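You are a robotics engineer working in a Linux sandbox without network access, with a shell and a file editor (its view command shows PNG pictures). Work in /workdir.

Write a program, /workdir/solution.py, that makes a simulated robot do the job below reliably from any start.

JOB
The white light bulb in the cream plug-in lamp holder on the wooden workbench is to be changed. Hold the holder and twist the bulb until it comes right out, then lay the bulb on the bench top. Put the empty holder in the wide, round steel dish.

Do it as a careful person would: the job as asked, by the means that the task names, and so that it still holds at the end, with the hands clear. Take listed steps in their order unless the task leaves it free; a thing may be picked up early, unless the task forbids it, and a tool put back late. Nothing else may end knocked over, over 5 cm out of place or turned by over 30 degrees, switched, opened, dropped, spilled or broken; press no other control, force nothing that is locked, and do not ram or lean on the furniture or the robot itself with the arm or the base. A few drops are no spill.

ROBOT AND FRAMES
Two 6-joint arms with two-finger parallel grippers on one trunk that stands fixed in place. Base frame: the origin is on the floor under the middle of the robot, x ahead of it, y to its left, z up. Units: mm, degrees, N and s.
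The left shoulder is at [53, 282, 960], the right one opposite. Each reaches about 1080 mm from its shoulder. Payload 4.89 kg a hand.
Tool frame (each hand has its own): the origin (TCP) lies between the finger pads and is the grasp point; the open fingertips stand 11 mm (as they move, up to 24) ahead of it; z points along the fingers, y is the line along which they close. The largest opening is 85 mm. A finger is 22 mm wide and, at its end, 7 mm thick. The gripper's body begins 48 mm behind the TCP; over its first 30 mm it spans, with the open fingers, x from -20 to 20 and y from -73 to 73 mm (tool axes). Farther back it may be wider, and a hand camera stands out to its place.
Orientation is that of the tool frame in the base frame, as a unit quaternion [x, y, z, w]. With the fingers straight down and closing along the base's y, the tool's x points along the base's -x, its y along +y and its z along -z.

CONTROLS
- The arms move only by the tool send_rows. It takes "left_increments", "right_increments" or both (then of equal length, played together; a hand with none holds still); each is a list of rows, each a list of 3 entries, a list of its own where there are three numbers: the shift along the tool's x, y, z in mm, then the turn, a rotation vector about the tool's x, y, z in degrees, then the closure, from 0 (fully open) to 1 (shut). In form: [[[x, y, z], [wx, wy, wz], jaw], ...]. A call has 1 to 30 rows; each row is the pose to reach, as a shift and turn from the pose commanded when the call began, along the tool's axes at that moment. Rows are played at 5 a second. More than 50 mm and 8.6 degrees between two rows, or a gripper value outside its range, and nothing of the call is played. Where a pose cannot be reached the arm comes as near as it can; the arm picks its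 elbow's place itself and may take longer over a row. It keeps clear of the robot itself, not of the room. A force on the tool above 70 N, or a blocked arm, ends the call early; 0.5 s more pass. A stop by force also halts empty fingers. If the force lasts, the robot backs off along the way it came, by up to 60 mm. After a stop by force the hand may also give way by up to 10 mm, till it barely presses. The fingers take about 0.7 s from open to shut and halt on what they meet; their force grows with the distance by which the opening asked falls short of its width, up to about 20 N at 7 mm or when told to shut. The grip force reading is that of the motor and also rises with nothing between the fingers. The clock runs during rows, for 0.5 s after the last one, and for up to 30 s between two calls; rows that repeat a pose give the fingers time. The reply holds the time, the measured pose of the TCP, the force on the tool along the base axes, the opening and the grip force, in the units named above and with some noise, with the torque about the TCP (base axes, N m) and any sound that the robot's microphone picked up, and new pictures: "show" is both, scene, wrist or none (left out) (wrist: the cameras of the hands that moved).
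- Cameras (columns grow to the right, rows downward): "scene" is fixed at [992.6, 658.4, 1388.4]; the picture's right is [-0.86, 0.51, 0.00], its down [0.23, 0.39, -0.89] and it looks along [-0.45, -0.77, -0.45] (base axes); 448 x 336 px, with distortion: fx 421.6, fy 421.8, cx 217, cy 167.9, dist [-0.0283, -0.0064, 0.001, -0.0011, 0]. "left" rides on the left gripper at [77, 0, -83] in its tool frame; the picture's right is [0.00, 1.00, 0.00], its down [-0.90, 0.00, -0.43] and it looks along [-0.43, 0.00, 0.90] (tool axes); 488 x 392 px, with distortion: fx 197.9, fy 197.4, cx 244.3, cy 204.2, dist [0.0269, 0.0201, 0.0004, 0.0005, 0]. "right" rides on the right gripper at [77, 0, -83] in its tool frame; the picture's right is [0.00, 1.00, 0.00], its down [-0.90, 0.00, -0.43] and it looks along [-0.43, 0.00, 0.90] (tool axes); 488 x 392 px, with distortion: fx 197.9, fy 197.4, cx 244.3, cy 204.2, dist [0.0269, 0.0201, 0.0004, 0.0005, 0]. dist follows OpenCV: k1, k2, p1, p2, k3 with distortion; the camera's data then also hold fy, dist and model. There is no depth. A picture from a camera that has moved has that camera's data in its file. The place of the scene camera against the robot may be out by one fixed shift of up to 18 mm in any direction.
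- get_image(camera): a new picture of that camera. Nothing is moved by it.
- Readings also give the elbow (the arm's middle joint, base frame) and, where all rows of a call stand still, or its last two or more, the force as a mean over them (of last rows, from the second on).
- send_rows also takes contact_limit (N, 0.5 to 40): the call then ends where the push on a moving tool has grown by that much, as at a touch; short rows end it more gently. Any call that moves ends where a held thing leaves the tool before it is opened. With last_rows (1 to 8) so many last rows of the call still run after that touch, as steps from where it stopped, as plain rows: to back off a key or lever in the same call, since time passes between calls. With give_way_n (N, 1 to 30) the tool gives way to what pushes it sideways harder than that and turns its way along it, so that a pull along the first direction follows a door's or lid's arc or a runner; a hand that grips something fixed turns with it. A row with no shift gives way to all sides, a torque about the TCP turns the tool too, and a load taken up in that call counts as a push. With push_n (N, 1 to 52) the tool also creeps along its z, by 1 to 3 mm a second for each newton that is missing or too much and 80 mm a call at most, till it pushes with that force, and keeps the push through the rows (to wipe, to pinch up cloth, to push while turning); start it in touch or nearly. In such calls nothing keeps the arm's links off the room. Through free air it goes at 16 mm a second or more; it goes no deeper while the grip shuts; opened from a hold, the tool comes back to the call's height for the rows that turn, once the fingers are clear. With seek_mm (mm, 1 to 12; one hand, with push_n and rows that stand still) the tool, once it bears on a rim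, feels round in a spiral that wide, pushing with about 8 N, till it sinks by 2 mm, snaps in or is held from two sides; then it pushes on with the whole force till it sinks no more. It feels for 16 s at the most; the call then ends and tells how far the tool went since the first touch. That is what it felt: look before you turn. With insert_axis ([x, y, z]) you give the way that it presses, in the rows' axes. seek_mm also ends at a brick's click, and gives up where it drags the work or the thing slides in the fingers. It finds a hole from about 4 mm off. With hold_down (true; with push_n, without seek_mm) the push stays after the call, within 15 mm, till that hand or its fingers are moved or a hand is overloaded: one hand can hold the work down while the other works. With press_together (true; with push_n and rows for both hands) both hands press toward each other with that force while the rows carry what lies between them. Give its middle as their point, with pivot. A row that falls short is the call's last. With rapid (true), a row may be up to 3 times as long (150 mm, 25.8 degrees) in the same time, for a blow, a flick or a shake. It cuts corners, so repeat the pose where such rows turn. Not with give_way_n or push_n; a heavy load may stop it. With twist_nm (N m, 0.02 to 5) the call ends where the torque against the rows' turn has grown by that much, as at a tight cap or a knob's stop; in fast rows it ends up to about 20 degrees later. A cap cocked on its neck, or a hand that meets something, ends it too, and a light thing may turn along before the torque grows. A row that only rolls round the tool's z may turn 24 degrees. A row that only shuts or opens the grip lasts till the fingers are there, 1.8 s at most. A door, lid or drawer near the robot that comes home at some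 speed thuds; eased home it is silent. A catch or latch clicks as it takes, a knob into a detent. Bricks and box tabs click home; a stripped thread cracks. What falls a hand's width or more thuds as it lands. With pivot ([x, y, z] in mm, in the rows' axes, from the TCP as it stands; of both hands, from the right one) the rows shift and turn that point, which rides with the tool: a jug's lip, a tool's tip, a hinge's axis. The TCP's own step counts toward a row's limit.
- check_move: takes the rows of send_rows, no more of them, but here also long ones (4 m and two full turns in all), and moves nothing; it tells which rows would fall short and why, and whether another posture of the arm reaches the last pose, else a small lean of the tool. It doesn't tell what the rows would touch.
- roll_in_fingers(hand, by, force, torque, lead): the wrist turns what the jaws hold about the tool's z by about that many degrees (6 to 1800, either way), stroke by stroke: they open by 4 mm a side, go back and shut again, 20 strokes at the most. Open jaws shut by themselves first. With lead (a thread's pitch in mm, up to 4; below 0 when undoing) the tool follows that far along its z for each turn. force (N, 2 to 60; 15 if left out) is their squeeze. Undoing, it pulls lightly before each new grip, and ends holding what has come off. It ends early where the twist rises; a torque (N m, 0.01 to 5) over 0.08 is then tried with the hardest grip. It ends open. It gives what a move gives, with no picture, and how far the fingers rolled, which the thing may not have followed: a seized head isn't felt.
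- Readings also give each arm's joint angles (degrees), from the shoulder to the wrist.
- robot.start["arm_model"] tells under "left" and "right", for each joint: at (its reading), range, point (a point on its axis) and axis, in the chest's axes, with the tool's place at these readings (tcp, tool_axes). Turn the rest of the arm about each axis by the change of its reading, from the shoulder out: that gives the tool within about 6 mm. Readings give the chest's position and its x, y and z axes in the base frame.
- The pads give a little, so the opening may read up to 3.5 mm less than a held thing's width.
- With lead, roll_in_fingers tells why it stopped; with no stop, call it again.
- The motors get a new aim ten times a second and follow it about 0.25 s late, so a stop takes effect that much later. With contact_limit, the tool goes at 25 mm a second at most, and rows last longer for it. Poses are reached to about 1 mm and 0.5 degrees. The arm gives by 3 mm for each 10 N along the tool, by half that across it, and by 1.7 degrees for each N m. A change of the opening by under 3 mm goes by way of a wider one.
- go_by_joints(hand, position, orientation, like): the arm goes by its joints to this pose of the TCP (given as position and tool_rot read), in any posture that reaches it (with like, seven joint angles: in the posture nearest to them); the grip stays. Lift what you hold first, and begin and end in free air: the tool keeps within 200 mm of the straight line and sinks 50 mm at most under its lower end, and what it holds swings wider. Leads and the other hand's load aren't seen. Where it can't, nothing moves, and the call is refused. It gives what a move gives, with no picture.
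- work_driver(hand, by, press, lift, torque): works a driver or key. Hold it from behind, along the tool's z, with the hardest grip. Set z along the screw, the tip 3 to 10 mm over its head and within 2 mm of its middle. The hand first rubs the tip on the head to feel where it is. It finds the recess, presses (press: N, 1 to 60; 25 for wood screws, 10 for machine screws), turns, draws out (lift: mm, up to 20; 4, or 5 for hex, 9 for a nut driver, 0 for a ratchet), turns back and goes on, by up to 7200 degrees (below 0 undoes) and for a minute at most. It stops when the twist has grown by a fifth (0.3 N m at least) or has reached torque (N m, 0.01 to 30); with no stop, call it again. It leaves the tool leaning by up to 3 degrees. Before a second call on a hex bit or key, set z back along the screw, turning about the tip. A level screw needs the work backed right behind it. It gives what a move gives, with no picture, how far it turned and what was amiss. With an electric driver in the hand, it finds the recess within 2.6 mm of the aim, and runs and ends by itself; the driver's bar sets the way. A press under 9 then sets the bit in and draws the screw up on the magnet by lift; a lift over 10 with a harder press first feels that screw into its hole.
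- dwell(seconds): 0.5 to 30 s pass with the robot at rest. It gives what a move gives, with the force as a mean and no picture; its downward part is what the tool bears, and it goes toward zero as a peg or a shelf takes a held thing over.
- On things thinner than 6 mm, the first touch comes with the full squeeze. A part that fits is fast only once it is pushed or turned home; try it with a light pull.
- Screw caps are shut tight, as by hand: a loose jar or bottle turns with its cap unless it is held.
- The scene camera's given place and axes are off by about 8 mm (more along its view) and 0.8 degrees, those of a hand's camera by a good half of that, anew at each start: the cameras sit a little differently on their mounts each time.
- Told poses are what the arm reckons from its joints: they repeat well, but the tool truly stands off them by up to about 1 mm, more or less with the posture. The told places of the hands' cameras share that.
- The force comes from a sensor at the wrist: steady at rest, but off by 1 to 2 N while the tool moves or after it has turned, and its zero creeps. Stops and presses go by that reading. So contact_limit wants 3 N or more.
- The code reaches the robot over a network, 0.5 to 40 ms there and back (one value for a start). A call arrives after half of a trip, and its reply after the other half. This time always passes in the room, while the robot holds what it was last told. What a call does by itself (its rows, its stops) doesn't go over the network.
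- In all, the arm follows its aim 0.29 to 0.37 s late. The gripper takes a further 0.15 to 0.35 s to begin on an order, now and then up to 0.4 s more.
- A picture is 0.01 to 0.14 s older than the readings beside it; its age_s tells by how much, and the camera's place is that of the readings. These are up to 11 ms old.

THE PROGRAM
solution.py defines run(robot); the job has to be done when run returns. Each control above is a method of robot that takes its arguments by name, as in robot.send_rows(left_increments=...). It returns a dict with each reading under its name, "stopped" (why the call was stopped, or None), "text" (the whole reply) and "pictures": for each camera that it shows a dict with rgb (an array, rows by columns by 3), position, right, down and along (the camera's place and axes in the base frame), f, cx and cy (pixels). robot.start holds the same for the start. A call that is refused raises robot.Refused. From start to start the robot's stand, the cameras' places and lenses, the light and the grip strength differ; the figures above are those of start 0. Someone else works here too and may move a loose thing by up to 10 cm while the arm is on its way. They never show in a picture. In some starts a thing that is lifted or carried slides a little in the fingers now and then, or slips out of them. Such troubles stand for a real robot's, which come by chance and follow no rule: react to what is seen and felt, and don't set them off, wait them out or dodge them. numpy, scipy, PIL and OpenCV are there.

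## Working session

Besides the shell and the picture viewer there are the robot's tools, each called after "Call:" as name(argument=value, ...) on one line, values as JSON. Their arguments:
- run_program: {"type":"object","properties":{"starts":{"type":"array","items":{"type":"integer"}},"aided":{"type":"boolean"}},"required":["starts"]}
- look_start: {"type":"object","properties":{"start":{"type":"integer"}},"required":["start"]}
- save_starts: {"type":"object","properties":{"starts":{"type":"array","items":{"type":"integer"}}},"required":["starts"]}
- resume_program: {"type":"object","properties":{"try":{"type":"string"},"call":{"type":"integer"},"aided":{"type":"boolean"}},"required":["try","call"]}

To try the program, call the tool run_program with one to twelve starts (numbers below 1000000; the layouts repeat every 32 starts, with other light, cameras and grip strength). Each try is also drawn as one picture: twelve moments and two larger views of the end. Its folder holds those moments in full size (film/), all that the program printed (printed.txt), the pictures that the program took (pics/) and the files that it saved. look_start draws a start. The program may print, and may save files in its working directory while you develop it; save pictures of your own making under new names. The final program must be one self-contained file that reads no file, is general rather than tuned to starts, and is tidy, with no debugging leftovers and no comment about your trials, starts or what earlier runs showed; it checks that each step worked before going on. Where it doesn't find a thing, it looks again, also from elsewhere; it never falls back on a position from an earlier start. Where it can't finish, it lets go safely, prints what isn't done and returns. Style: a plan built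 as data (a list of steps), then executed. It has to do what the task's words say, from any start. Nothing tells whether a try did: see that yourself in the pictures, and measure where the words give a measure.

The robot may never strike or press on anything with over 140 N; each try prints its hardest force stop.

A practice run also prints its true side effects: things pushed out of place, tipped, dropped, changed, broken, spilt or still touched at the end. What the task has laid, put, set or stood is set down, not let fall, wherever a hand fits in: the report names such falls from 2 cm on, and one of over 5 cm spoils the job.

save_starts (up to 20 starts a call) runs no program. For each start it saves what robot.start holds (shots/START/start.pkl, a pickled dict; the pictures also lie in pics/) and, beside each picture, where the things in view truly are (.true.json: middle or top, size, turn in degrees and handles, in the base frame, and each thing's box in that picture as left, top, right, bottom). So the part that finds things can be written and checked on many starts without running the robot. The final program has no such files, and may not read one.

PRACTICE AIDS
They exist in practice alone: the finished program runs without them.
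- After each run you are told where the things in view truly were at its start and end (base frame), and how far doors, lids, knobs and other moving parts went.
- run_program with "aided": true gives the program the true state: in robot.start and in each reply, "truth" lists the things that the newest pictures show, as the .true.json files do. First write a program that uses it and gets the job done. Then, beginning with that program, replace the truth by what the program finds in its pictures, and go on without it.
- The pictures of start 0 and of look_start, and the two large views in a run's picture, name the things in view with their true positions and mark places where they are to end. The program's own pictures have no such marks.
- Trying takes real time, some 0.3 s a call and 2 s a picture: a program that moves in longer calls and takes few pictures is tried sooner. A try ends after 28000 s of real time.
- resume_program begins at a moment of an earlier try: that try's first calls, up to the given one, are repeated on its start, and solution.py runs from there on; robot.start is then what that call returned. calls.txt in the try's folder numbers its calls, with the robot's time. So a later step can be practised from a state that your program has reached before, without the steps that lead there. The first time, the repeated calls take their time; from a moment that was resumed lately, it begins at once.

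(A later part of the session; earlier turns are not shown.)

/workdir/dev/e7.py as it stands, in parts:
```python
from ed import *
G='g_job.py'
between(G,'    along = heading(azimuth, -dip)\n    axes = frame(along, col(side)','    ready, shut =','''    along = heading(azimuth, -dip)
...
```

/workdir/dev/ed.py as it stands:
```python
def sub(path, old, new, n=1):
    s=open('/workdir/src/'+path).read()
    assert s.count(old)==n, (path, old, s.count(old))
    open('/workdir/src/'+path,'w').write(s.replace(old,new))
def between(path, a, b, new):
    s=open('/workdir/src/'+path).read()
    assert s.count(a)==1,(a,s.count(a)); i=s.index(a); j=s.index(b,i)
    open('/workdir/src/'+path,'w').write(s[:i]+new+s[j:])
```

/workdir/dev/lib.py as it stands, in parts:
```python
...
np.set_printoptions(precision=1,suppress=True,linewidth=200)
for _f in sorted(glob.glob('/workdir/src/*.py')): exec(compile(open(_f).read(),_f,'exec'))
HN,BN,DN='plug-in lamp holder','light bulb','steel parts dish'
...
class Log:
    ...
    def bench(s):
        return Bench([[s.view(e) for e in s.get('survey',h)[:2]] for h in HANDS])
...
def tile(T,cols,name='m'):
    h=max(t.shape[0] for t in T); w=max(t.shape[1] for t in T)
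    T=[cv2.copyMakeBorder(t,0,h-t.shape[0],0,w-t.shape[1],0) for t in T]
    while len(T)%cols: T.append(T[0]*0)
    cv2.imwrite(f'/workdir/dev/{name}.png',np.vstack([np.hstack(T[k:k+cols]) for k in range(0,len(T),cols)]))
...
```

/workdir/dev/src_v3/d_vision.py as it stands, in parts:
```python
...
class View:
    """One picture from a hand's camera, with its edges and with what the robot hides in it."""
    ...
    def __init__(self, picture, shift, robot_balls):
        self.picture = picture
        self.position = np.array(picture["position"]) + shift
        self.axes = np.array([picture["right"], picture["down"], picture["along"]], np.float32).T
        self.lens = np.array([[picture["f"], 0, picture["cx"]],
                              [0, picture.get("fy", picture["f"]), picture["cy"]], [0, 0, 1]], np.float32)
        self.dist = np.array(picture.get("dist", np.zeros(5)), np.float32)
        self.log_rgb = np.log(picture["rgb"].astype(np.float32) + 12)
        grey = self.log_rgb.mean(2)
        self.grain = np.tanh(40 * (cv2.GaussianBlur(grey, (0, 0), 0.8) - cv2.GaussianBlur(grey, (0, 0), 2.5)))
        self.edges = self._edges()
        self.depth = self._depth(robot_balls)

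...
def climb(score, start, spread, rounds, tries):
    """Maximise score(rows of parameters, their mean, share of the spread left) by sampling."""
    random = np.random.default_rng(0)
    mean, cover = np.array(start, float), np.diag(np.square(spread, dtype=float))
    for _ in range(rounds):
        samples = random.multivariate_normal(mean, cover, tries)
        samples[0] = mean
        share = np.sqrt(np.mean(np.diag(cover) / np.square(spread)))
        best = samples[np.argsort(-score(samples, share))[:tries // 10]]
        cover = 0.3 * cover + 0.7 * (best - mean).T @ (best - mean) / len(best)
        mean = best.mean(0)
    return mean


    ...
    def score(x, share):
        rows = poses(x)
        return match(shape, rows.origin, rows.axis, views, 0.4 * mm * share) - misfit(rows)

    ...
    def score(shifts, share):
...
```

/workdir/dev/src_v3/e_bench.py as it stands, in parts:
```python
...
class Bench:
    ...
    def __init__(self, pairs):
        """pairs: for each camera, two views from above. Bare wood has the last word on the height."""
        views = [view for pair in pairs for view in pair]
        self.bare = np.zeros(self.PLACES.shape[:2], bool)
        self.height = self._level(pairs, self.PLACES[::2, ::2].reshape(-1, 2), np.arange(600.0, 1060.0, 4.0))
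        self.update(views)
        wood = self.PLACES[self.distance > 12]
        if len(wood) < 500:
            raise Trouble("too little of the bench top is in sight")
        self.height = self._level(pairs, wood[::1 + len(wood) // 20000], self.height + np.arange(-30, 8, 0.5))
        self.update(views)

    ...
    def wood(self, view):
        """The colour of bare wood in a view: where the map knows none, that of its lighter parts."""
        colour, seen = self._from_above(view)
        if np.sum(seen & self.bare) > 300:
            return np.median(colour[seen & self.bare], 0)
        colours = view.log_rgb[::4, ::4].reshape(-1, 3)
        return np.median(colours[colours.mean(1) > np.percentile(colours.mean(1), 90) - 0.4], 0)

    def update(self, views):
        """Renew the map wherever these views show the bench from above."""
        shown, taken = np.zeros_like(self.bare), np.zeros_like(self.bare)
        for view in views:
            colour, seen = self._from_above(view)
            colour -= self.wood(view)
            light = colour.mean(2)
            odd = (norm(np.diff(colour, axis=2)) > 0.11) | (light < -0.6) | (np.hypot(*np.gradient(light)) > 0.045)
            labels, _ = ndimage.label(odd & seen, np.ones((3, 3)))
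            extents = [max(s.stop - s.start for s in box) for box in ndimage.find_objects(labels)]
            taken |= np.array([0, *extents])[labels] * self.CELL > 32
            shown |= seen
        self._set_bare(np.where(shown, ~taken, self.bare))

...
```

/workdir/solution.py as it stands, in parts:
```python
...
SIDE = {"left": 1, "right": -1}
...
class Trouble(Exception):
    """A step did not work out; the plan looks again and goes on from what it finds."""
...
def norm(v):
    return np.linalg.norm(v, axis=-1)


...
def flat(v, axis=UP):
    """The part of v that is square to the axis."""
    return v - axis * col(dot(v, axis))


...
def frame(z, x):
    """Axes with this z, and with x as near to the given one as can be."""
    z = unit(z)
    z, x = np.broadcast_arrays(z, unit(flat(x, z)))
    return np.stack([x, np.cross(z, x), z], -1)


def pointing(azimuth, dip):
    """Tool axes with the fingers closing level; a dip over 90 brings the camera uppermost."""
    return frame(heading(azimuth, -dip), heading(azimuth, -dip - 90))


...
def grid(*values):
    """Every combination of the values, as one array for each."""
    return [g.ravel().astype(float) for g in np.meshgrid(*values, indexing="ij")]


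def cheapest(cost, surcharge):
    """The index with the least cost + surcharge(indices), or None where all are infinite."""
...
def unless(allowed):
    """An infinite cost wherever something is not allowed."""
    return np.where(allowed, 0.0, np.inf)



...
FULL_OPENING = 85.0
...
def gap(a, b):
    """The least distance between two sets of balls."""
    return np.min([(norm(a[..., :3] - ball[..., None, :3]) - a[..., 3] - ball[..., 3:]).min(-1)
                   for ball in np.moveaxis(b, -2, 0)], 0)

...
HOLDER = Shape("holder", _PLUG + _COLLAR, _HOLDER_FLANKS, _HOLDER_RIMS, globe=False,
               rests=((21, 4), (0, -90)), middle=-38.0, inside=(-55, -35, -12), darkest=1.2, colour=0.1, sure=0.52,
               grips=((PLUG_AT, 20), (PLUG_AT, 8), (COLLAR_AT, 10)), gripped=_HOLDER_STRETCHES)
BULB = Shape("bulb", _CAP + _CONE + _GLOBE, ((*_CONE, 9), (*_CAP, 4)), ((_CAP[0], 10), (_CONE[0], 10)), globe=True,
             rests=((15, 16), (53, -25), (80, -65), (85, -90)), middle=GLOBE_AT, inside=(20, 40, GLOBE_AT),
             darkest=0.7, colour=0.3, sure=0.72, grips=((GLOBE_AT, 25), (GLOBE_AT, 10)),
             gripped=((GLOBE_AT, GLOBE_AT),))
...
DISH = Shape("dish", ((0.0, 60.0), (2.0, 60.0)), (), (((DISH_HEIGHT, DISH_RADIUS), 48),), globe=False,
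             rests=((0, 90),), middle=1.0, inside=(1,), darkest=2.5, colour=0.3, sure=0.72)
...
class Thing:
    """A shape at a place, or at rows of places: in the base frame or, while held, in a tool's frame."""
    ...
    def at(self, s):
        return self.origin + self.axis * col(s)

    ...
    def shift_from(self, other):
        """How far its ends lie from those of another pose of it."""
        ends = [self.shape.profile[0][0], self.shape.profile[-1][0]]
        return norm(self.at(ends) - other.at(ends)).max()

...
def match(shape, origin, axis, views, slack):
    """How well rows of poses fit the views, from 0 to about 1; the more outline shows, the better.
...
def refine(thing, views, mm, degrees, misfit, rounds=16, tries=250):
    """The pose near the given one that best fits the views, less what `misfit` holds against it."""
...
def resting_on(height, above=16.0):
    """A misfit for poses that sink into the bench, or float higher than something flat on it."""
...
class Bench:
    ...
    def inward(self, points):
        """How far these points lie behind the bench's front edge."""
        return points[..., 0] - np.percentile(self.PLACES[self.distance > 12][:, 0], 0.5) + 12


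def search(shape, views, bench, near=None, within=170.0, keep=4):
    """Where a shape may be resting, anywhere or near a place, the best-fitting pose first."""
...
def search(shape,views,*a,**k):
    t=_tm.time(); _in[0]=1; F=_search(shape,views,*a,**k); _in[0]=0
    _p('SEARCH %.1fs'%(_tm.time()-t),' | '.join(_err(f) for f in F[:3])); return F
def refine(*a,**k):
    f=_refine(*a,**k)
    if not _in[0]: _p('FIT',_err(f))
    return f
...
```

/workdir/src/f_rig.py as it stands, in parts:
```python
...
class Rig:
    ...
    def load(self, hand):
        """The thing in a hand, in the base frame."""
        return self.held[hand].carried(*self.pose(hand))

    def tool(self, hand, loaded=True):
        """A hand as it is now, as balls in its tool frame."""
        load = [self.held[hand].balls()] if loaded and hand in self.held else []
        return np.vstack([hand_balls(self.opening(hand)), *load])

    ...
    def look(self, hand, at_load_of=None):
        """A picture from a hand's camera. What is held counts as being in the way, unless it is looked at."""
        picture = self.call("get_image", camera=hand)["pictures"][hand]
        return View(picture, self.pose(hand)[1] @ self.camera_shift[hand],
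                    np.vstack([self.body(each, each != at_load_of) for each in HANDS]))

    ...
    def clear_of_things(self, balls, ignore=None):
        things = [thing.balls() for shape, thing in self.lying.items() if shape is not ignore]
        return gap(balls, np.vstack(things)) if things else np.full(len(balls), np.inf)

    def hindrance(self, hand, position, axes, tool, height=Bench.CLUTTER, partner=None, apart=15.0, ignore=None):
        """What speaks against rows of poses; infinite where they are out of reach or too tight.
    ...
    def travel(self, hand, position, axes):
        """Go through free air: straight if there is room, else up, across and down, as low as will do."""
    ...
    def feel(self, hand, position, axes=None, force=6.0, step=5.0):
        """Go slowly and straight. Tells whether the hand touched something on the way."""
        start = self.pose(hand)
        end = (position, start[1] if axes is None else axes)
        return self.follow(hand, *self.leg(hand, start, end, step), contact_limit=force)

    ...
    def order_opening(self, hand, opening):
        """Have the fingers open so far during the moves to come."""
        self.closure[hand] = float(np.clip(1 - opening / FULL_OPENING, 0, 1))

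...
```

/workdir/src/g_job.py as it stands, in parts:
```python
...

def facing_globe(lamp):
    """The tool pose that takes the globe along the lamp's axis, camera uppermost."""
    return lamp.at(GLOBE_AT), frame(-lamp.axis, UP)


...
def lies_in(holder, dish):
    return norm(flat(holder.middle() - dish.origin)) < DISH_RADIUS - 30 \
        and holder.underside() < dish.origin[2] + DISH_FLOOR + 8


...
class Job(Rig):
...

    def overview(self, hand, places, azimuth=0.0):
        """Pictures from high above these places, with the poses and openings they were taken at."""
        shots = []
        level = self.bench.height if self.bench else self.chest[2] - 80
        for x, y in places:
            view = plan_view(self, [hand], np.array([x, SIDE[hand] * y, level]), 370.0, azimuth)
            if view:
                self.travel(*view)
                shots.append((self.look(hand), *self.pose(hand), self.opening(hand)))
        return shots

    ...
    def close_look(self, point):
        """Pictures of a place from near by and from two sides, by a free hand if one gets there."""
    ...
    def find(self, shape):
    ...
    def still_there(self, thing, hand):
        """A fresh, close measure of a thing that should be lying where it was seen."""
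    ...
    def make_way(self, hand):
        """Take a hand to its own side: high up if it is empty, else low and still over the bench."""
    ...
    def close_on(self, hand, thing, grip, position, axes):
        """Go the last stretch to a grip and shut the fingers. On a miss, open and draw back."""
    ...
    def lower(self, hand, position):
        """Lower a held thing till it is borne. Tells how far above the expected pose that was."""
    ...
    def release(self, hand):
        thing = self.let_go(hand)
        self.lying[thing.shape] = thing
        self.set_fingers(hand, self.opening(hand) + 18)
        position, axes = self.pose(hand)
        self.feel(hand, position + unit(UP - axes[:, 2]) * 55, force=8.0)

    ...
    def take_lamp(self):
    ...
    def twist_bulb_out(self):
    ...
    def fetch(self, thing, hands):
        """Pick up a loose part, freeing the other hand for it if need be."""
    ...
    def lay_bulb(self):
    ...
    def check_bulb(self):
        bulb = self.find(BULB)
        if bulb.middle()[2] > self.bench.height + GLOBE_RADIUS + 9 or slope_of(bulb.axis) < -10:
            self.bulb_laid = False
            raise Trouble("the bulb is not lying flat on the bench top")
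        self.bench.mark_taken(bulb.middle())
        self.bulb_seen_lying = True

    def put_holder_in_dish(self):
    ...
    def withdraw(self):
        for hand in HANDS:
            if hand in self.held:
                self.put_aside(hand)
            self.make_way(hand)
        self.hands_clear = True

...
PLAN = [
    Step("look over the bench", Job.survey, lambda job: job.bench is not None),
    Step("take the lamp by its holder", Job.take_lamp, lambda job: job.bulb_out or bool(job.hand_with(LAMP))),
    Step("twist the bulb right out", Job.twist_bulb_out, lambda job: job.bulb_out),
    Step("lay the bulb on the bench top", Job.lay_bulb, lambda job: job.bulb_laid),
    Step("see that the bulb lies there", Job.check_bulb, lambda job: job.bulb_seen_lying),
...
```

```bash
cd /workdir; python3 - <<'E'
import sys; sys.path.insert(0,'dev')
from ed import *
s=open('/workdir/src/a_geometry.py').read()
head='''"""Twist the bulb out of a plug-in lamp holder, lay it on the bench and put the holder in the dish.

One hand picks the lamp up by its holder and holds it low over the bench. The other hand twists the
bulb out and lays it on bare wood. The holder then goes into the dish, by way of the other hand if
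the first does not reach it.

Things are found by fitting their outlines to the pictures of the hand cameras, and are measured
again before each grip and after each carry. The steps are listed in PLAN, at the end of the file.
Units are mm, degrees and N.
"""

'''
if not s.startswith('"""'): open('/workdir/src/a_geometry.py','w').write(head+s)
sub('d_vision.py',"        self.picture = picture\n","")
sub('d_vision.py','"""Maximise score(rows of parameters, their mean, share of the spread left) by sampling."""','"""Maximise score(rows of parameters, share of the spread that is left) by sampling."""')
sub('g_job.py',"def overview(self, hand, places, azimuth=0.0):","def overview(self, hand, places):")
sub('g_job.py',"370.0, azimuth)","370.0, 0.0)")
sub('e_bench.py',"    def update(self, views):\n        \"\"\"Renew","    def _map(self, views):\n        \"\"\"Renew")
sub('e_bench.py',"self.update(views)","self._map(views)",2)
# two blank lines between the parts
import glob
for f in sorted(glob.glob('/workdir/src/*.py')):
    t=open(f).read().strip('\n')+'\n'+('' if f.endswith('g_job.py') else '\n\n'); open(f,'w').write(t)
E
cat >> dev/lib.py <<'E'
_vi=View.__init__
def _vi2(s,picture,*a): s.picture=picture; _vi(s,picture,*a)
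View.__init__=_vi2
E
dev/build.sh; awk 'length>120{print FILENAME": "FNR": "$0}' src/*.py; python3 -m pyflakes solution.py; python3 -m pycodestyle --max-line-length=120 solution.py | head; sed -n '/^class Job/,$p' src/g_job.py
```

```text
1512 solution.py
src/f_rig.py: 101:             cost[rows] += unless((gap(balls, partner) > apart) & (self.clear_of_things(balls, ignore) > min(height, 12)))
src/g_job.py: 302:         i = cheapest(cost, lambda rows: self.hindrance(hand, goals[rows], np.tile(axes, (len(rows), 1, 1)), self.tool(hand)))
class Job(Rig):
    """The skills that the plan is made of. Each checks its result and raises Trouble if it fails."""

    FITS_LYING, FITS_HELD, FITS_AS_PART = 0.46, 0.33, 0.37      # the least match of edges for a thing close by
    SURVEYS = (((850, 70), (890, 300)), ((760, 160), (980, 160)), ((820, 480), (960, 420)))     # x, and y outward

    def __init__(self, robot):
        super().__init__(robot)
        self.hints = {}         # shape: where the survey seemed to show it
        self.ruled_out = []     # what was taken for a thing, but did not bear a closer look
        self.misses = 0         # how many grips in a row have failed
        self.bulb_loosened = self.bulb_out = self.bulb_laid = self.bulb_seen_lying = False
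        self.holder_in_dish = self.hands_clear = False

    # looking

    def overview(self, hand, places):
        """Pictures from high above these places, with the poses and openings they were taken at."""
        shots = []
        level = self.bench.height if self.bench else self.chest[2] - 80
        for x, y in places:
            view = plan_view(self, [hand], np.array([x, SIDE[hand] * y, level]), 370.0, 0.0)
            if view:
                self.travel(*view)
                shots.append((self.look(hand), *self.pose(hand), self.opening(hand)))
        return shots

    def survey(self):
        """Calibrate the hand cameras, measure the bench and note where lamp and dish seem to be."""
        pairs = []
        for hand in HANDS:
            self.camera_shift[hand] = np.zeros(3)
            shots = self.overview(hand, self.SURVEYS[0])
            if len(shots) < 2:
                raise Trouble(f"the {hand} hand cannot look over the bench")
            self.camera_shift[hand] = camera_shift(shots)
            for view, _, axes, _ in shots:
                view.position += axes @ self.camera_shift[hand]
            pairs.append([shot[0] for shot in shots])
        self.bench = Bench(pairs)
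        for shape in (LAMP, DISH):
            self.hints[shape] = search(shape, sum(pairs, []), self.bench)
        for dish in self.hints[DISH][:1]:
            if dish.match > DISH.sure:
                self.lying[DISH] = dish

    def close_look(self, point):
        """Pictures of a place from near by and from two sides, by a free hand if one gets there."""
        views, point = [], np.array([*point[:2], self.bench.height + 20])
        for hands in ([hand for hand in HANDS if hand not in self.held], list(self.held)):
            for azimuth in (-35, 35):
                view = plan_view(self, hands, point, 240.0, azimuth)
                if view:
                    self.travel(*view)
                    views.append(self.look(view[0]))
            if views:
                break
        return views

    def places_to_look(self, shape):
        """Where a thing was last, what the survey hinted at, and then what new overviews suggest."""
        if shape in self.last_seen:
            yield self.last_seen[shape]
        yield from (thing.middle() for thing in self.hints.pop(shape, [])[:3])
        for places in self.SURVEYS:
            for hand in sorted(HANDS, key=lambda each: each in self.held):
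                if hand in self.held:
                    self.put_aside(hand)
                views = [shot[0] for shot in self.overview(hand, places)]
                self.make_way(hand)
                for thing in search(shape, views, self.bench)[:2] if views else ():
                    if thing.match > shape.sure - 0.15:
                        yield thing.middle()

    def could_be(self, thing, views):
        """Whether a find is whole, not a part of something else, and not ruled out before."""
        if thing.shape is LAMP and match(HOLDER, thing.origin[None], thing.axis[None], views, 0.5) < self.FITS_AS_PART:
            return False
        others = [other.balls() for shape, other in self.lying.items() if shape not in (thing.shape, DISH)]
        return all(gap(thing.balls(), balls) > -10 for balls in others) \
            and all(other.shape is not thing.shape or other.shift_from(thing) > 8 for other in self.ruled_out)

    def find(self, shape):
        self.lying.pop(shape, None)
        for hand in list(self.held):
            self.make_way(hand)
        for place in self.places_to_look(shape):
            views = self.close_look(place)
            for thing in search(shape, views, self.bench, place) if views else ():
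                if thing.match > shape.sure and self.could_be(thing, views):
                    self.lying[shape], self.last_seen[shape] = thing, thing.middle()
                    return thing
        self.ruled_out.clear()
        raise Lost(f"the {shape.name} is nowhere to be seen")

    def still_there(self, thing, hand):
        """A fresh, close measure of a thing that should be lying where it was seen."""
        view = self.look(hand)
        seen = max((refine(thing, [view], mm, mm, resting_on(self.bench.height)) for mm in (2.5, 5.0)),
                   key=lambda fit: fit.match)
        if seen.match < self.FITS_LYING:
            self.ruled_out.append(self.lying.pop(thing.shape))
            raise Trouble(f"the {thing.shape.name} is not where it was seen")
        self.lying[thing.shape], self.last_seen[thing.shape] = seen, seen.middle()
        return seen

    def measure_load(self, hand, cameras):
        """See how a thing sits in a hand now, as it may slide there. Tells how far it has shifted."""
        views = [self.look(camera, at_load_of=hand) for camera in cameras]
        before, pose = self.load(hand), self.pose(hand)
        seen = in_fingers(before, views, *pose, self.opening(hand))
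        if seen.match < self.FITS_HELD:
            self.take_anew(hand)
        self.held[hand] = seen.seen_from(*pose)
        return seen.shift_from(before)

    # handling

    def make_way(self, hand):
        """Take a hand to its own side: high up if it is empty, else low and still over the bench."""
        position, axes = self.pose(hand)
        if hand not in self.held:
            self.order_opening(hand, FULL_OPENING)
            return self.travel(hand, np.array([680.0, SIDE[hand] * 400.0, self.bench.height + 300]), pointing(0, 90))
        x, y, z = grid(range(-90, 91, 30), range(200, 426, 25), range(60, 161, 10))
        goals = np.column_stack([position[0] + x, SIDE[hand] * y, self.bench.height + z])
        cost = 0.5 * z - 0.2 * y + 0.1 * np.abs(x) - 0.3 * np.minimum(self.bench.inward(goals), 120)
        i = cheapest(cost, lambda rows: self.hindrance(hand, goals[rows], np.tile(axes, (len(rows), 1, 1)), self.tool(hand)))
        if i is not None:
            self.travel(hand, goals[i], axes)

    def close_on(self, hand, thing, grip, position, axes):
        """Go the last stretch to a grip and shut the fingers. On a miss, open and draw back."""
        opening = self.opening(hand)
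        if self.feel(hand, position, axes) and norm(self.pose(hand)[0] - position) > 6:
            miss = "met something on its way to"
        elif not -6 < self.set_fingers(hand, 0) - width_at(thing.shape, grip) < 9:
            miss = "did not get hold of"
            self.set_fingers(hand, opening)
        else:
            self.misses = 0
            return
        self.misses += 1
        self.back_off(hand, 40)
        raise Trouble(f"the {hand} hand {miss} the {thing.shape.name}")

    def pick_up(self, thing, hands):
        """Pick a thing up with the first of these hands that reaches it. Tells whether one did."""
        shape = thing.shape
        for (grip, spare), hand in product(np.roll(shape.grips, -self.misses, 0), hands):
            opening = width_at(shape, grip) + spare
            if OTHER[hand] not in self.held:
                self.make_way(OTHER[hand])
            grasp = plan_grasp(self, hand, thing, grip, opening)
            if grasp:
                break
        else:
            return False
        self.order_opening(hand, opening)
        position, axes = grasp
        for distance in (110, 45):
            if distance > 100:
                self.travel(hand, position - axes[:, 2] * distance, axes)
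            elif self.feel(hand, position - axes[:, 2] * distance, axes):
                raise Trouble(f"the {hand} hand met something over the {shape.name}")
            seen = self.still_there(thing, hand)
            if seen.shift_from(thing) > 12:
                raise Trouble(f"the {shape.name} has shifted")
            position = position + seen.at(grip) - thing.at(grip)
            axes = axes if shape is BULB else frame(axes[:, 2], seen.axis * np.sign(seen.axis @ axes[:, 0]))
            thing = seen
        self.close_on(hand, thing, grip, position, axes)
        self.take_hold(hand, thing)
        position, axes = self.pose(hand)
        self.follow(hand, *self.leg(hand, (position, axes), (position + UP * 36, axes), 9.0))
        self.measure_load(hand, [hand])
        return True

    def lower(self, hand, position):
        """Lower a held thing till it is borne. Tells how far above the expected pose that was."""
        thing = self.load(hand)
        if thing.shape is not BULB:
            if not self.feel(hand, position + UP * 30):
                self.feel(hand, position - UP * 25, force=4.0, step=2.5)
            return self.pose(hand)[0][2] - position[2]
        # A bulb lands on its cap, and its globe then comes down in an arc round that.
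        way = UP - 0.4 * flat(thing.axis)
        self.feel(hand, position + way * 30)
        self.feel(hand, position - way * 10, force=4.0, step=2.5)
        for _ in range(3):
            here = self.pose(hand)[0]
            if here[2] > position[2] + 4:
                self.feel(hand, here - (UP + 0.6 * unit(flat(thing.axis))) * (here[2] - position[2] + 3),
                          force=8.0, step=2.5)
        return self.pose(hand)[0][2] - position[2]

    def release(self, hand):
        thing = self.let_go(hand)
        self.lying[thing.shape] = thing
        self.set_fingers(hand, self.opening(hand) + 18)
        position, axes = self.pose(hand)
        self.feel(hand, position + unit(UP - axes[:, 2]) * 55, force=8.0)

    def sink(self, hand):
        """Go straight down till the hand, or what is in it, is borne."""
        self.feel(hand, np.array([*self.pose(hand)[0][:2], self.bench.height + 15]), force=4.0, step=3.0)

    def put_aside(self, hand):
        """Set down whatever a hand holds, on bare wood if there is some in reach, else where it is."""
        pose = plan_set_down(self, hand)
        if pose:
            self.travel(hand, pose[0] + UP * 60, pose[1])
            self.lower(hand, pose[0])
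        self.sink(hand)
        self.release(hand)

    def take_anew(self, hand):
        """Set down a thing that sits badly in the fingers; the plan will pick it up again."""
        name = self.held[hand].shape.name
        if OTHER[hand] not in self.held:
            self.get_free(OTHER[hand])
        self.put_aside(hand)
        raise Trouble(f"the {name} sat badly in the {hand} hand and has been set down")

    def bring(self, hand, plan, above=0.0):
        """Carry a thing to where a plan wants it, planning again as long as it slides on the way."""
        for _ in range(4):
            pose = plan(self, hand) or self.take_anew(hand)
            self.travel(hand, pose[0] + UP * above, pose[1])
            if self.measure_load(hand, [hand]) < 9:
                break
        return pose

    def get_free(self, hand):
        """Take away a hand that should be empty, first setting down anything that it may still pinch."""
        if self.closure[hand] == 1 and self.opening(hand) > 8:
            if OTHER[hand] not in self.held or norm(self.pose(hand)[0] - self.pose(OTHER[hand])[0]) > 150:
                self.sink(hand)
            self.set_fingers(hand, self.opening(hand) + 22)
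        position, axes = self.pose(hand)
        if position[2] < self.bench.height + 180 \
                and self.arms[hand].solve((position - axes[:, 2] * 50)[None], axes[None])[1] > 0:
            self.back_off(hand, 50)
        self.make_way(hand)

    def hand_over(self, giver):
        """Pass the holder to the other hand."""
        taker = OTHER[giver]
        self.make_way(taker)
        roll = self.bring(giver, plan_hand_over)[2]
        grip = free_end(self.held[giver])
        position, axes = taking(self.load(giver), grip, roll)
        self.order_opening(taker, width_at(HOLDER, grip) + 20)
        self.travel(taker, position - axes[:, 2] * 70, axes)
        if self.measure_load(giver, HANDS) > 15:
            raise Trouble("the holder has slid while the other hand came")
        holder = self.load(giver)
        self.close_on(taker, holder, grip, *taking(holder, grip, roll))
        self.let_go(giver)
        self.take_hold(taker, holder)
        self.set_fingers(giver, self.opening(giver) + 22)
        self.back_off(giver, 60)
        self.make_way(giver)

    # the steps of the plan

    def take_lamp(self):
        try:
            lamp = self.find(LAMP)
        except Lost:
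            self.bulb_out = self.bulb_loosened      # a loosened lamp falls apart when it drops
            raise
        if not self.pick_up(lamp, sorted(HANDS, key=lambda hand: -SIDE[hand] * lamp.at(PLUG_AT)[1])):
            raise Trouble("neither hand reaches the lamp")

    def twist_bulb_out(self):
        keeper = self.hand_with(LAMP)
        turner = OTHER[keeper]
        self.make_way(turner)
        self.bring(keeper, plan_twisting)
        position, axes = facing_globe(self.load(keeper))
        self.travel(turner, position - axes[:, 2] * 60, axes)
        slid = self.measure_load(keeper, HANDS)
        lamp = self.load(keeper)
        position, axes = facing_globe(lamp)
        if slid > 15 or np.isinf(self.hindrance(turner, position[None], axes[None], ROLLING_HAND, 20.0,
                                                self.body(keeper, loaded=False)[None], apart=0.0)):
            raise Trouble("the lamp has slid while the other hand came")
        self.close_on(turner, lamp, GLOBE_AT, position, axes)
        self.bulb_loosened = True
        self.last_seen[BULB], self.last_seen[HOLDER] = lamp.at(GLOBE_AT), lamp.origin
        for _ in range(3):
            if "come off" in self.call("roll_in_fingers", hand=turner, by=-1080, force=20, lead=-THREAD_PITCH)["text"]:
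                break
        if self.set_fingers(turner, 0) < GLOBE_RADIUS or self.back_off(turner, 28) \
                or self.opening(turner) < GLOBE_RADIUS:
            raise Trouble("the bulb did not come away with the hand")
        position, axes = self.pose(turner)
        self.take_hold(turner, Thing(BULB, position + axes[:, 2] * GLOBE_AT, -axes[:, 2]))
        self.bulb_out, self.held[keeper].shape = True, HOLDER
        self.measure_load(keeper, HANDS)

    def fetch(self, thing, hands):
        """Pick up a loose part, freeing the other hand for it if need be."""
        busy = list(self.held)
        if self.pick_up(thing, [hand for hand in hands if hand not in busy]):
            return
        for hand in busy:
            self.put_aside(hand)
        if not self.pick_up(thing, busy):
            self.ruled_out.append(thing)
            raise Trouble(f"no hand reaches the {thing.shape.name}")

    def lay_bulb(self):
        if not self.hand_with(BULB):
            self.fetch(self.find(BULB), HANDS)
        hand = self.hand_with(BULB)
        self.make_way(OTHER[hand])
        pose = self.bring(hand, plan_set_down, above=60.0)
        if self.lower(hand, pose[0]) > 8:
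            self.bench.mark_taken(self.load(hand).middle())
            self.put_aside(hand)
            raise Trouble("the bulb met something above the bench top")
        self.release(hand)
        self.bulb_laid = True

    def check_bulb(self):
        bulb = self.find(BULB)
        if bulb.middle()[2] > self.bench.height + GLOBE_RADIUS + 9 or slope_of(bulb.axis) < -10:
            self.bulb_laid = False
            raise Trouble("the bulb is not lying flat on the bench top")
        self.bench.mark_taken(bulb.middle())
        self.bulb_seen_lying = True

    def put_holder_in_dish(self):
        if DISH not in self.lying:
            self.find(DISH)
        if not self.hand_with(HOLDER):
            holder = self.find(HOLDER)
            self.holder_in_dish = lies_in(holder, self.lying[DISH])
            if self.holder_in_dish:
                return
            self.fetch(holder, sorted(HANDS, key=lambda hand: -SIDE[hand] * self.lying[DISH].origin[1]))
        hand = self.hand_with(HOLDER)
        if plan_into_dish(self, hand) is None and SIDE[hand] * self.lying[DISH].origin[1] < 0:
            self.hand_over(hand)
            hand = OTHER[hand]
        for _ in range(3):
            pose, aimed_at = self.bring(hand, plan_into_dish, above=60.0), self.lying[DISH]
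            if self.still_there(aimed_at, hand).shift_from(aimed_at) < 5:
                break
        if not -20 < self.lower(hand, pose[0]) < 15:
            self.feel(hand, pose[0] + UP * 60, force=10.0)
            del self.lying[DISH]
            raise Trouble("the holder did not come down on the floor of the dish")
        self.release(hand)
        views = self.close_look(self.lying[DISH].origin)
        dish = refine(self.lying[DISH], views, 4.0, 2.0, resting_on(self.bench.height))
        self.holder_in_dish = dish.match > self.FITS_LYING and any(
            holder.match > self.FITS_LYING and lies_in(holder, dish)
            for holder in search(HOLDER, views, self.bench, dish.origin, 45.0))
        if not self.holder_in_dish:
            del self.lying[DISH]
            raise Trouble("the holder is not seen in the dish")

    def withdraw(self):
        for hand in HANDS:
            if hand in self.held:
                self.put_aside(hand)
            self.make_way(hand)
        self.hands_clear = True

    def recover(self):
        """After trouble: let things settle, free the empty hands and make sure where the bulb is."""
        self.bulb_seen_lying = False
        self.call("dwell", seconds=2.0)
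        for hand in HANDS:
            if hand not in self.held and self.bench:
                self.get_free(hand)
        keeper = self.hand_with(LAMP)
        if keeper and self.bulb_loosened:
            lamp = self.load(keeper)
            bulb = refine(Thing(BULB, lamp.at(3), lamp.axis), [self.look(keeper, at_load_of=keeper)], 4.0, 3.0,
                          lambda rows: 0.002 * norm(flat(rows.origin - lamp.origin, lamp.axis)) ** 2)
            if bulb.match < self.FITS_AS_PART:
                self.bulb_out, self.held[keeper].shape = True, HOLDER


# ---------------------------------------------------------------- the plan

@dataclass(frozen=True)
class Step:
    goal: str
    act: Callable[[Job], None]
    done: Callable[[Job], bool]


PLAN = [
    Step("look over the bench", Job.survey, lambda job: job.bench is not None),
    Step("take the lamp by its holder", Job.take_lamp, lambda job: job.bulb_out or bool(job.hand_with(LAMP))),
    Step("twist the bulb right out", Job.twist_bulb_out, lambda job: job.bulb_out),
    Step("lay the bulb on the bench top", Job.lay_bulb, lambda job: job.bulb_laid),
    Step("see that the bulb lies there", Job.check_bulb, lambda job: job.bulb_seen_lying),
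    Step("put the holder in the dish", Job.put_holder_in_dish, lambda job: job.holder_in_dish),
    Step("take the hands clear", Job.withdraw, lambda job: job.hands_clear),
]
PATIENCE = 16


def attempt(goal, act, job):
    """Do one thing. Tells the weight of the trouble that ended it, or 0 if there was none."""
    try:
        act(job)
        return 0
    except Trouble as trouble:
        print(f"{goal}: {trouble}")
        return trouble.weight


def insist(goal, act, job):
    for _ in range(3):
        if not attempt(goal, act, job):
            return


def run(robot):
    """Always do the first step that is not done, so that a lost thing sends the job back to it."""
    job, patience = Job(robot), PATIENCE
    while patience > 0:
        step = next((step for step in PLAN if not step.done(job)), None)
        if step is None:
            print("Done: the bulb lies on the bench top and the empty holder is in the dish.")
            return
        trouble = attempt(step.goal, step.act, job)
        if trouble:
            patience -= trouble
            insist("recover", Job.recover, job)
    if job.bench:
        insist("let go safely", Job.withdraw, job)
    print("Not done: " + "; ".join(step.goal for step in PLAN if not step.done(job)) + ".")
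python3.13: No module named pyflakes
python3.13: No module named pycodestyle
```

```bash
cd /workdir; python3 - <<'E'
import sys; sys.path.insert(0,'dev')
from ed import *
G='g_job.py'
sub('f_rig.py',"""            cost[rows] += unless((gap(balls, partner) > apart) & (self.clear_of_things(balls, ignore) > min(height, 12)))
""","""            cost[rows] += unless(gap(balls, partner) > apart) \\
                + unless(self.clear_of_things(balls, ignore) > min(height, 12))
""")
between(G,"    def make_way(","    def close_on(",'''    def make_way(self, hand):
        """Take a hand to its own side: high up if it is empty, else low and still over the bench."""
        if hand in self.held:
            pose = plan_waiting(self, hand)
        else:
            self.order_opening(hand, FULL_OPENING)
            pose = np.array([680.0, SIDE[hand] * 400.0, self.bench.height + 300]), pointing(0, 90)
        if pose:
            self.travel(hand, *pose)

''')
sub(G,"def facing_globe(lamp):",'''def plan_waiting(rig, hand):
    """A pose in which a hand keeps its thing low over the bench, out of the other's way; or None."""
    here, facing = rig.pose(hand)
    x, y, z = grid(range(-90, 91, 30), range(200, 426, 25), range(60, 161, 10))
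    position = np.column_stack([here[0] + x, SIDE[hand] * y, rig.bench.height + z])
    axes = np.tile(facing, (len(position), 1, 1))
    cost = 0.5 * z - 0.2 * y + 0.1 * np.abs(x) - 0.3 * np.minimum(rig.bench.inward(position), 120)
    i = cheapest(cost, lambda rows: rig.hindrance(hand, position[rows], axes[rows], rig.tool(hand)))
    return None if i is None else (position[i], facing)


def facing_globe(lamp):''')
sub(G,'''    def find(self, shape):
''','''    def find(self, shape):
        """Look for a thing from place to place, till it is seen from close by."""
''')
sub(G,'''    def release(self, hand):
''','''    def release(self, hand):
        """Open the fingers round a thing that is borne, and lift them off it."""
''')
between(G,"        for distance in (110, 45):","        self.close_on(hand, thing, grip","""        self.travel(hand, position - axes[:, 2] * 110, axes)
        thing, position, axes = self.correct_aim(hand, thing, grip, position, axes)
        if self.feel(hand, position - axes[:, 2] * 45, axes):
            raise Trouble(f"the {hand} hand met something over the {shape.name}")
        thing, position, axes = self.correct_aim(hand, thing, grip, position, axes)
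""")
sub(G,"    def pick_up(",'''    def correct_aim(self, hand, thing, grip, position, axes):
        """Measure a thing again on the way to it. Gives it anew, with the grasp pose moved to match."""
        seen = self.still_there(thing, hand)
        if seen.shift_from(thing) > 12:
            raise Trouble(f"the {thing.shape.name} has shifted")
        if thing.shape is not BULB:
            axes = frame(axes[:, 2], seen.axis * np.sign(seen.axis @ axes[:, 0]))
        return seen, position + seen.at(grip) - thing.at(grip), axes

    def pick_up(''')
# fetch belongs with the handling
s=open('/workdir/src/'+G).read(); i=s.index("    def fetch("); j=s.index("    def lay_bulb("); f=s[i:j]
s=s[:i]+s[j:]; s=s.replace("    def lower(",f+"    def lower("); open('/workdir/src/'+G,'w').write(s)
sub(G,"    def take_lamp(self):\n",'    def take_lamp(self):\n        """Find the lamp and lift it by its holder, with the hand on the holder\'s side if it reaches."""\n')
sub(G,"    def twist_bulb_out(self):\n",'    def twist_bulb_out(self):\n        """With one hand keeping the holder, roll the bulb off its thread and draw it clear."""\n')
sub(G,"    def lay_bulb(self):\n",'    def lay_bulb(self):\n        """Set the bulb down on bare wood; one that has dropped is first picked up again."""\n')
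sub(G,"    def check_bulb(self):\n",'    def check_bulb(self):\n        """See that the bulb lies on its side on the bench top itself."""\n')
sub(G,"    def put_holder_in_dish(self):\n",'    def put_holder_in_dish(self):\n        """Lay the holder on the floor of the dish, and see that it is there."""\n')
sub(G,"    def withdraw(self):\n",'    def withdraw(self):\n        """Set down anything that is still held and take both hands up and aside."""\n')
between(G,"        views = self.close_look(self.lying[DISH].origin)","        if not self.holder_in_dish:","        self.holder_in_dish = self.dish_shows_holder()\n")
sub(G,"    # handling\n",'''    def dish_shows_holder(self):
        views = self.close_look(self.lying[DISH].origin)
        dish = refine(self.lying[DISH], views, 4.0, 2.0, resting_on(self.bench.height))
        return dish.match > self.FITS_LYING and any(
            holder.match > self.FITS_LYING and lies_in(holder, dish)
            for holder in search(HOLDER, views, self.bench, dish.origin, 45.0))

    def bulb_shows_in_holder(self, keeper):
        lamp = self.load(keeper)
        bulb = refine(Thing(BULB, lamp.at(3), lamp.axis), [self.look(keeper, at_load_of=keeper)], 4.0, 3.0,
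                      lambda rows: 0.002 * norm(flat(rows.origin - lamp.origin, lamp.axis)) ** 2)
        return bulb.match > self.FITS_AS_PART

    # handling
''')
between(G,"        if keeper and self.bulb_loosened:","\n\n# -----","""        if keeper and self.bulb_loosened and not self.bulb_shows_in_holder(keeper):
            self.bulb_out, self.held[keeper].shape = True, HOLDER
""")
E
dev/build.sh; awk 'length>120{print FILENAME": "FNR": "$0}' src/*.py
python3 - <<'E'
import ast,re
src=open('/workdir/solution.py').read(); T=ast.parse(src)
names=[n.name for n in ast.walk(T) if isinstance(n,(ast.FunctionDef,ast.ClassDef))]+[t.id for n in ast.walk(T) if isinstance(n,ast.Assign) for x in n.targets for t in ast.walk(x) if isinstance(t,ast.Name)]
print([n for n in set(names) if len(re.findall(r'\b'+n+r'\b',src))<2])
for f in ast.walk(T):
    if isinstance(f,ast.FunctionDef):
        st={n.id for n in ast.walk(f) if isinstance(n,ast.Name) and isinstance(n.ctx,ast.Store)}|{a.arg for a in f.args.args}
        ld={n.id for n in ast.walk(f) if isinstance(n,ast.Name) and isinstance(n.ctx,ast.Load)}
        if st-ld-{'_','self'}: print(f.name,st-ld)
E
grep -n -i "truth\|open(\|trial\|debug\|start 0\|earlier" solution.py
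```

```text
1537 solution.py
['run']
```

Call:
run_program(starts=[124,125,126,127,120,121,122,123])

```text
start 124: the program ran to its end; ended at 817 s after 331 calls; force stops 0; side effects: none; picture: runs/018_start124/film.png
truly, at the start (base frame, mm): plug-in lamp holder middle [923.0, 133.0, 901.0], turned 56.0 degrees; steel parts dish middle [880.0, -200.0, 901.0], turned 0.0 degrees
truly, at the end (base frame, mm): plug-in lamp holder middle [762.0, 283.0, 898.0], turned -86.0 degrees; steel parts dish middle [880.0, -200.0, 901.0], turned 0.0 degrees; order card middle [793.0, -350.0, 880.0], turned -96.0 degrees; order card middle [818.0, -510.0, 880.0], turned -86.0 degrees; sanding block middle [848.0, 510.0, 895.0], turned -20.0 degrees; light bulb middle [925.0, 244.0, 905.0], turned 155.0 degrees; rubber stamp middle [948.0, -510.0, 919.0], turned -85.0 degrees; ink pad middle [948.0, -380.0, 888.0], turned 0.0 degrees; bare pine moulding middle [963.0, 350.0, 888.0], turned 90.0 degrees
truly, parts that move: parcel scale tare button slides from 0 (shut) to 2 (open) mm: -0 at the start, -0 to -0 on the way, -0 at the end; vice jaw slides from 0 (shut) to 80 (open) mm: -0 at the start, -0 to -0 on the way, -0 at the end; vice screw bar turns from 0 (shut) to 200 (open) degrees: -0 at the start, -0 to -0 on the way, -0 at the end; glass cleaner trigger turns from 0 (shut) to 20 (open) degrees: -0 at the start, -0 to -0 on the way, -0 at the end
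lay the bulb on the bench top: the bulb met something above the bench top
lay the bulb on the bench top: no hand reaches the bulb
lay the bulb on the bench top: the bulb is nowhere to be seen
lay the bulb on the bench top: no hand reaches the bulb
lay the bulb on the bench top: the bulb is nowhere to be seen
lay the bulb on the bench top: no hand reaches the bulb
lay the bulb on the bench top: the bulb is nowhere to be seen
Not done: lay the bulb on the bench top; see that the bulb lies there; put the holder in the dish.

start 125: the program ran to its end; ended at 262 s after 89 calls; force stops 0; side effects: none; picture: runs/018_start125/film.png
truly, at the start (base frame, mm): plug-in lamp holder middle [923.0, 133.0, 901.0], turned 56.0 degrees; steel parts dish middle [880.0, -200.0, 901.0], turned 0.0 degrees
truly, at the end (base frame, mm): plug-in lamp holder middle [880.0, -204.0, 912.0], turned 88.0 degrees; steel parts dish middle [880.0, -200.0, 901.0], turned 0.0 degrees; order card middle [793.0, -350.0, 880.0], turned -96.0 degrees; order card middle [818.0, -510.0, 880.0], turned -86.0 degrees; light bulb middle [821.0, 226.0, 905.0], turned 112.0 degrees; ink pad middle [948.0, -380.0, 888.0], turned 0.0 degrees; rubber stamp middle [948.0, -510.0, 919.0], turned -85.0 degrees; bare pine moulding middle [963.0, 350.0, 888.0], turned 90.0 degrees
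truly, parts that move: glass cleaner trigger turns from 0 (shut) to 20 (open) degrees: -0 at the start, -0 to -0 on the way, -0 at the end; parcel scale tare button slides from 0 (shut) to 2 (open) mm: -0 at the start, -0 to -0 on the way, -0 at the end; vice jaw slides from 0 (shut) to 80 (open) mm: -0 at the start, -0 to -0 on the way, -0 at the end; vice screw bar turns from 0 (shut) to 200 (open) degrees: -0 at the start, -0 to -0 on the way, -0 at the end
take the lamp by its holder: the lamp is gone from the left hand
recover: the left hand was stopped: stopped in row 1 (left hand): the held thing left the tool; the commanded pose is now the measured one
Done: the bulb lies on the bench top and the empty holder is in the dish.

start 126: the program ran to its end; ended at 210 s after 71 calls; force stops 0; side effects: none; picture: runs/018_start126/film.png
truly, at the start (base frame, mm): plug-in lamp holder middle [923.0, 133.0, 901.0], turned 56.0 degrees; steel parts dish middle [880.0, -200.0, 901.0], turned 0.0 degrees; order card middle [793.0, -350.0, 880.0], turned -96.0 degrees; pencil middle [773.0, 30.0, 884.0], turned -82.0 degrees; order card middle [818.0, -510.0, 880.0], turned -86.0 degrees
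truly, at the end (base frame, mm): plug-in lamp holder middle [881.0, -198.0, 912.0], turned 77.0 degrees; steel parts dish middle [880.0, -200.0, 901.0], turned 0.0 degrees; order card middle [793.0, -350.0, 880.0], turned -96.0 degrees; order card middle [818.0, -510.0, 880.0], turned -86.0 degrees; sanding block middle [848.0, 510.0, 895.0], turned -20.0 degrees; light bulb middle [822.0, 236.0, 905.0], turned 111.0 degrees; ink pad middle [948.0, -380.0, 888.0], turned 0.0 degrees; rubber stamp middle [948.0, -510.0, 919.0], turned -85.0 degrees; bare pine moulding middle [963.0, 350.0, 888.0], turned 90.0 degrees; vice jaw middle [733.0, 770.0, 950.0], slid to -0.0 (shut 0.0, open 80.0); vice screw bar middle [658.0, 770.0, 926.0], turned to -0.0 degrees (shut 0.0, open 200.0)
truly, parts that move: glass cleaner trigger turns from 0 (shut) to 20 (open) degrees: -0 at the start, -0 to -0 on the way, -0 at the end; parcel scale tare button slides from 0 (shut) to 2 (open) mm: -0 at the start, -0 to -0 on the way, -0 at the end; vice jaw slides from 0 (shut) to 80 (open) mm: -0 at the start, -0 to -0 on the way, -0 at the end; vice screw bar turns from 0 (shut) to 200 (open) degrees: -0 at the start, -0 to -0 on the way, -0 at the end
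Done: the bulb lies on the bench top and the empty holder is in the dish.

start 127: the program ran to its end; ended at 213 s after 71 calls; force stops 0; side effects: none; picture: runs/018_start127/film.png
truly, at the start (base frame, mm): plug-in lamp holder middle [923.0, 133.0, 901.0], turned 56.0 degrees; steel parts dish middle [880.0, -200.0, 901.0], turned 0.0 degrees; order card middle [793.0, -350.0, 880.0], turned -96.0 degrees
truly, at the end (base frame, mm): plug-in lamp holder middle [880.0, -201.0, 912.0], turned 77.0 degrees; steel parts dish middle [880.0, -200.0, 901.0], turned 0.0 degrees; order card middle [793.0, -350.0, 880.0], turned -96.0 degrees; order card middle [818.0, -510.0, 880.0], turned -86.0 degrees; sanding block middle [848.0, 510.0, 895.0], turned -20.0 degrees; light bulb middle [822.0, 236.0, 905.0], turned 111.0 degrees; rubber stamp middle [948.0, -510.0, 919.0], turned -85.0 degrees; ink pad middle [948.0, -380.0, 888.0], turned 0.0 degrees; bare pine moulding middle [963.0, 350.0, 888.0], turned 90.0 degrees; vice jaw middle [733.0, 770.0, 950.0], slid to -0.0 (shut 0.0, open 80.0); vice screw bar middle [658.0, 770.0, 926.0], turned to -0.0 degrees (shut 0.0, open 200.0)
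truly, parts that move: parcel scale tare button slides from 0 (shut) to 2 (open) mm: -0 at the start, -0 to -0 on the way, -0 at the end; glass cleaner trigger turns from 0 (shut) to 20 (open) degrees: -0 at the start, -0 to -0 on the way, -0 at the end; vice jaw slides from 0 (shut) to 80 (open) mm: -0 at the start, -0 to -0 on the way, -0 at the end; vice screw bar turns from 0 (shut) to 200 (open) degrees: -0 at the start, -0 to -0 on the way, -0 at the end
Done: the bulb lies on the bench top and the empty holder is in the dish.

start 120: the program ran to its end; ended at 212 s after 71 calls; force stops 0; side effects: none; picture: runs/018_start120/film.png
truly, at the start (base frame, mm): plug-in lamp holder middle [923.0, 133.0, 901.0], turned 56.0 degrees; steel parts dish middle [880.0, -200.0, 901.0], turned 0.0 degrees; pencil middle [773.0, 30.0, 884.0], turned -82.0 degrees; order card middle [793.0, -350.0, 880.0], turned -96.0 degrees
truly, at the end (base frame, mm): plug-in lamp holder middle [880.0, -200.0, 912.0], turned 87.0 degrees; steel parts dish middle [880.0, -200.0, 901.0], turned 0.0 degrees; order card middle [793.0, -350.0, 880.0], turned -96.0 degrees; order card middle [818.0, -510.0, 880.0], turned -86.0 degrees; sanding block middle [848.0, 510.0, 895.0], turned -20.0 degrees; light bulb middle [820.0, 231.0, 905.0], turned 112.0 degrees; rubber stamp middle [948.0, -510.0, 919.0], turned -85.0 degrees; ink pad middle [948.0, -380.0, 888.0], turned 0.0 degrees; bare pine moulding middle [963.0, 350.0, 888.0], turned 90.0 degrees; vice jaw middle [733.0, 770.0, 950.0], slid to -0.0 (shut 0.0, open 80.0); vice screw bar middle [658.0, 770.0, 926.0], turned to -0.0 degrees (shut 0.0, open 200.0)
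truly, parts that move: glass cleaner trigger turns from 0 (shut) to 20 (open) degrees: -0 at the start, -0 to -0 on the way, -0 at the end; parcel scale tare button slides from 0 (shut) to 2 (open) mm: -0 at the start, -0 to -0 on the way, -0 at the end; vice jaw slides from 0 (shut) to 80 (open) mm: -0 at the start, -0 to -0 on the way, -0 at the end; vice screw bar turns from 0 (shut) to 200 (open) degrees: -0 at the start, -0 to -0 on the way, -0 at the end
Done: the bulb lies on the bench top and the empty holder is in the dish.

start 121: the program ran to its end; ended at 211 s after 73 calls; force stops 0; side effects: none; picture: runs/018_start121/film.png
truly, at the start (base frame, mm): plug-in lamp holder middle [923.0, 133.0, 901.0], turned 56.0 degrees; steel parts dish middle [880.0, -200.0, 901.0], turned 0.0 degrees
truly, at the end (base frame, mm): plug-in lamp holder middle [882.0, -196.0, 912.0], turned 88.0 degrees; steel parts dish middle [880.0, -200.0, 901.0], turned 0.0 degrees; order card middle [793.0, -350.0, 880.0], turned -96.0 degrees; order card middle [818.0, -510.0, 880.0], turned -86.0 degrees; light bulb middle [819.0, 234.0, 905.0], turned 113.0 degrees; ink pad middle [948.0, -380.0, 888.0], turned 0.0 degrees; rubber stamp middle [948.0, -510.0, 919.0], turned -85.0 degrees
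truly, parts that move: parcel scale tare button slides from 0 (shut) to 2 (open) mm: -0 at the start, -0 to -0 on the way, -0 at the end; glass cleaner trigger turns from 0 (shut) to 20 (open) degrees: -0 at the start, -0 to -0 on the way, -0 at the end; vice jaw slides from 0 (shut) to 80 (open) mm: -0 at the start, -0 to -0 on the way, -0 at the end; vice screw bar turns from 0 (shut) to 200 (open) degrees: -0 at the start, -0 to -0 on the way, -0 at the end
Done: the bulb lies on the bench top and the empty holder is in the dish.

start 122: the program ran to its end; ended at 214 s after 71 calls; force stops 0; side effects: none; picture: runs/018_start122/film.png
truly, at the start (base frame, mm): plug-in lamp holder middle [923.0, 133.0, 901.0], turned 56.0 degrees; steel parts dish middle [880.0, -200.0, 901.0], turned 0.0 degrees; order card middle [793.0, -350.0, 880.0], turned -96.0 degrees; pencil middle [773.0, 30.0, 884.0], turned -82.0 degrees
truly, at the end (base frame, mm): plug-in lamp holder middle [881.0, -197.0, 912.0], turned 77.0 degrees; steel parts dish middle [880.0, -200.0, 901.0], turned 0.0 degrees; order card middle [793.0, -350.0, 880.0], turned -96.0 degrees; order card middle [818.0, -510.0, 880.0], turned -86.0 degrees; light bulb middle [821.0, 233.0, 905.0], turned 111.0 degrees; ink pad middle [948.0, -380.0, 888.0], turned 0.0 degrees; rubber stamp middle [948.0, -510.0, 919.0], turned -85.0 degrees; bare pine moulding middle [963.0, 350.0, 888.0], turned 90.0 degrees
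truly, parts that move: glass cleaner trigger turns from 0 (shut) to 20 (open) degrees: -0 at the start, -0 to -0 on the way, -0 at the end; parcel scale tare button slides from 0 (shut) to 2 (open) mm: -0 at the start, -0 to -0 on the way, -0 at the end; vice jaw slides from 0 (shut) to 80 (open) mm: -0 at the start, -0 to -0 on the way, -0 at the end; vice screw bar turns from 0 (shut) to 200 (open) degrees: -0 at the start, -0 to -0 on the way, -0 at the end
Done: the bulb lies on the bench top and the empty holder is in the dish.

start 123: the program ran to its end; ended at 214 s after 73 calls; force stops 0; side effects: none; picture: runs/018_start123/film.png
truly, at the start (base frame, mm): plug-in lamp holder middle [923.0, 133.0, 901.0], turned 56.0 degrees; steel parts dish middle [880.0, -200.0, 901.0], turned 0.0 degrees; pencil middle [773.0, 30.0, 884.0], turned -82.0 degrees
truly, at the end (base frame, mm): plug-in lamp holder middle [882.0, -201.0, 912.0], turned 77.0 degrees; steel parts dish middle [880.0, -200.0, 901.0], turned 0.0 degrees; order card middle [793.0, -350.0, 880.0], turned -96.0 degrees; light bulb middle [818.0, 254.0, 905.0], turned 118.0 degrees; order card middle [818.0, -510.0, 880.0], turned -86.0 degrees; sanding block middle [848.0, 510.0, 895.0], turned -20.0 degrees; ink pad middle [948.0, -380.0, 888.0], turned 0.0 degrees; rubber stamp middle [948.0, -510.0, 919.0], turned -85.0 degrees; bare pine moulding middle [963.0, 350.0, 888.0], turned 90.0 degrees; vice jaw middle [733.0, 770.0, 950.0], slid to -0.0 (shut 0.0, open 80.0); vice screw bar middle [658.0, 770.0, 926.0], turned to -0.0 degrees (shut 0.0, open 200.0)
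truly, parts that move: glass cleaner trigger turns from 0 (shut) to 20 (open) degrees: -0 at the start, -0 to -0 on the way, -0 at the end; parcel scale tare button slides from 0 (shut) to 2 (open) mm: -0 at the start, -0 to -0 on the way, -0 at the end; vice jaw slides from 0 (shut) to 80 (open) mm: -0 at the start, -0 to -0 on the way, -0 at the end; vice screw bar turns from 0 (shut) to 200 (open) degrees: -0 at the start, -0 to -0 on the way, -0 at the end
Done: the bulb lies on the bench top and the empty holder is in the dish.
```

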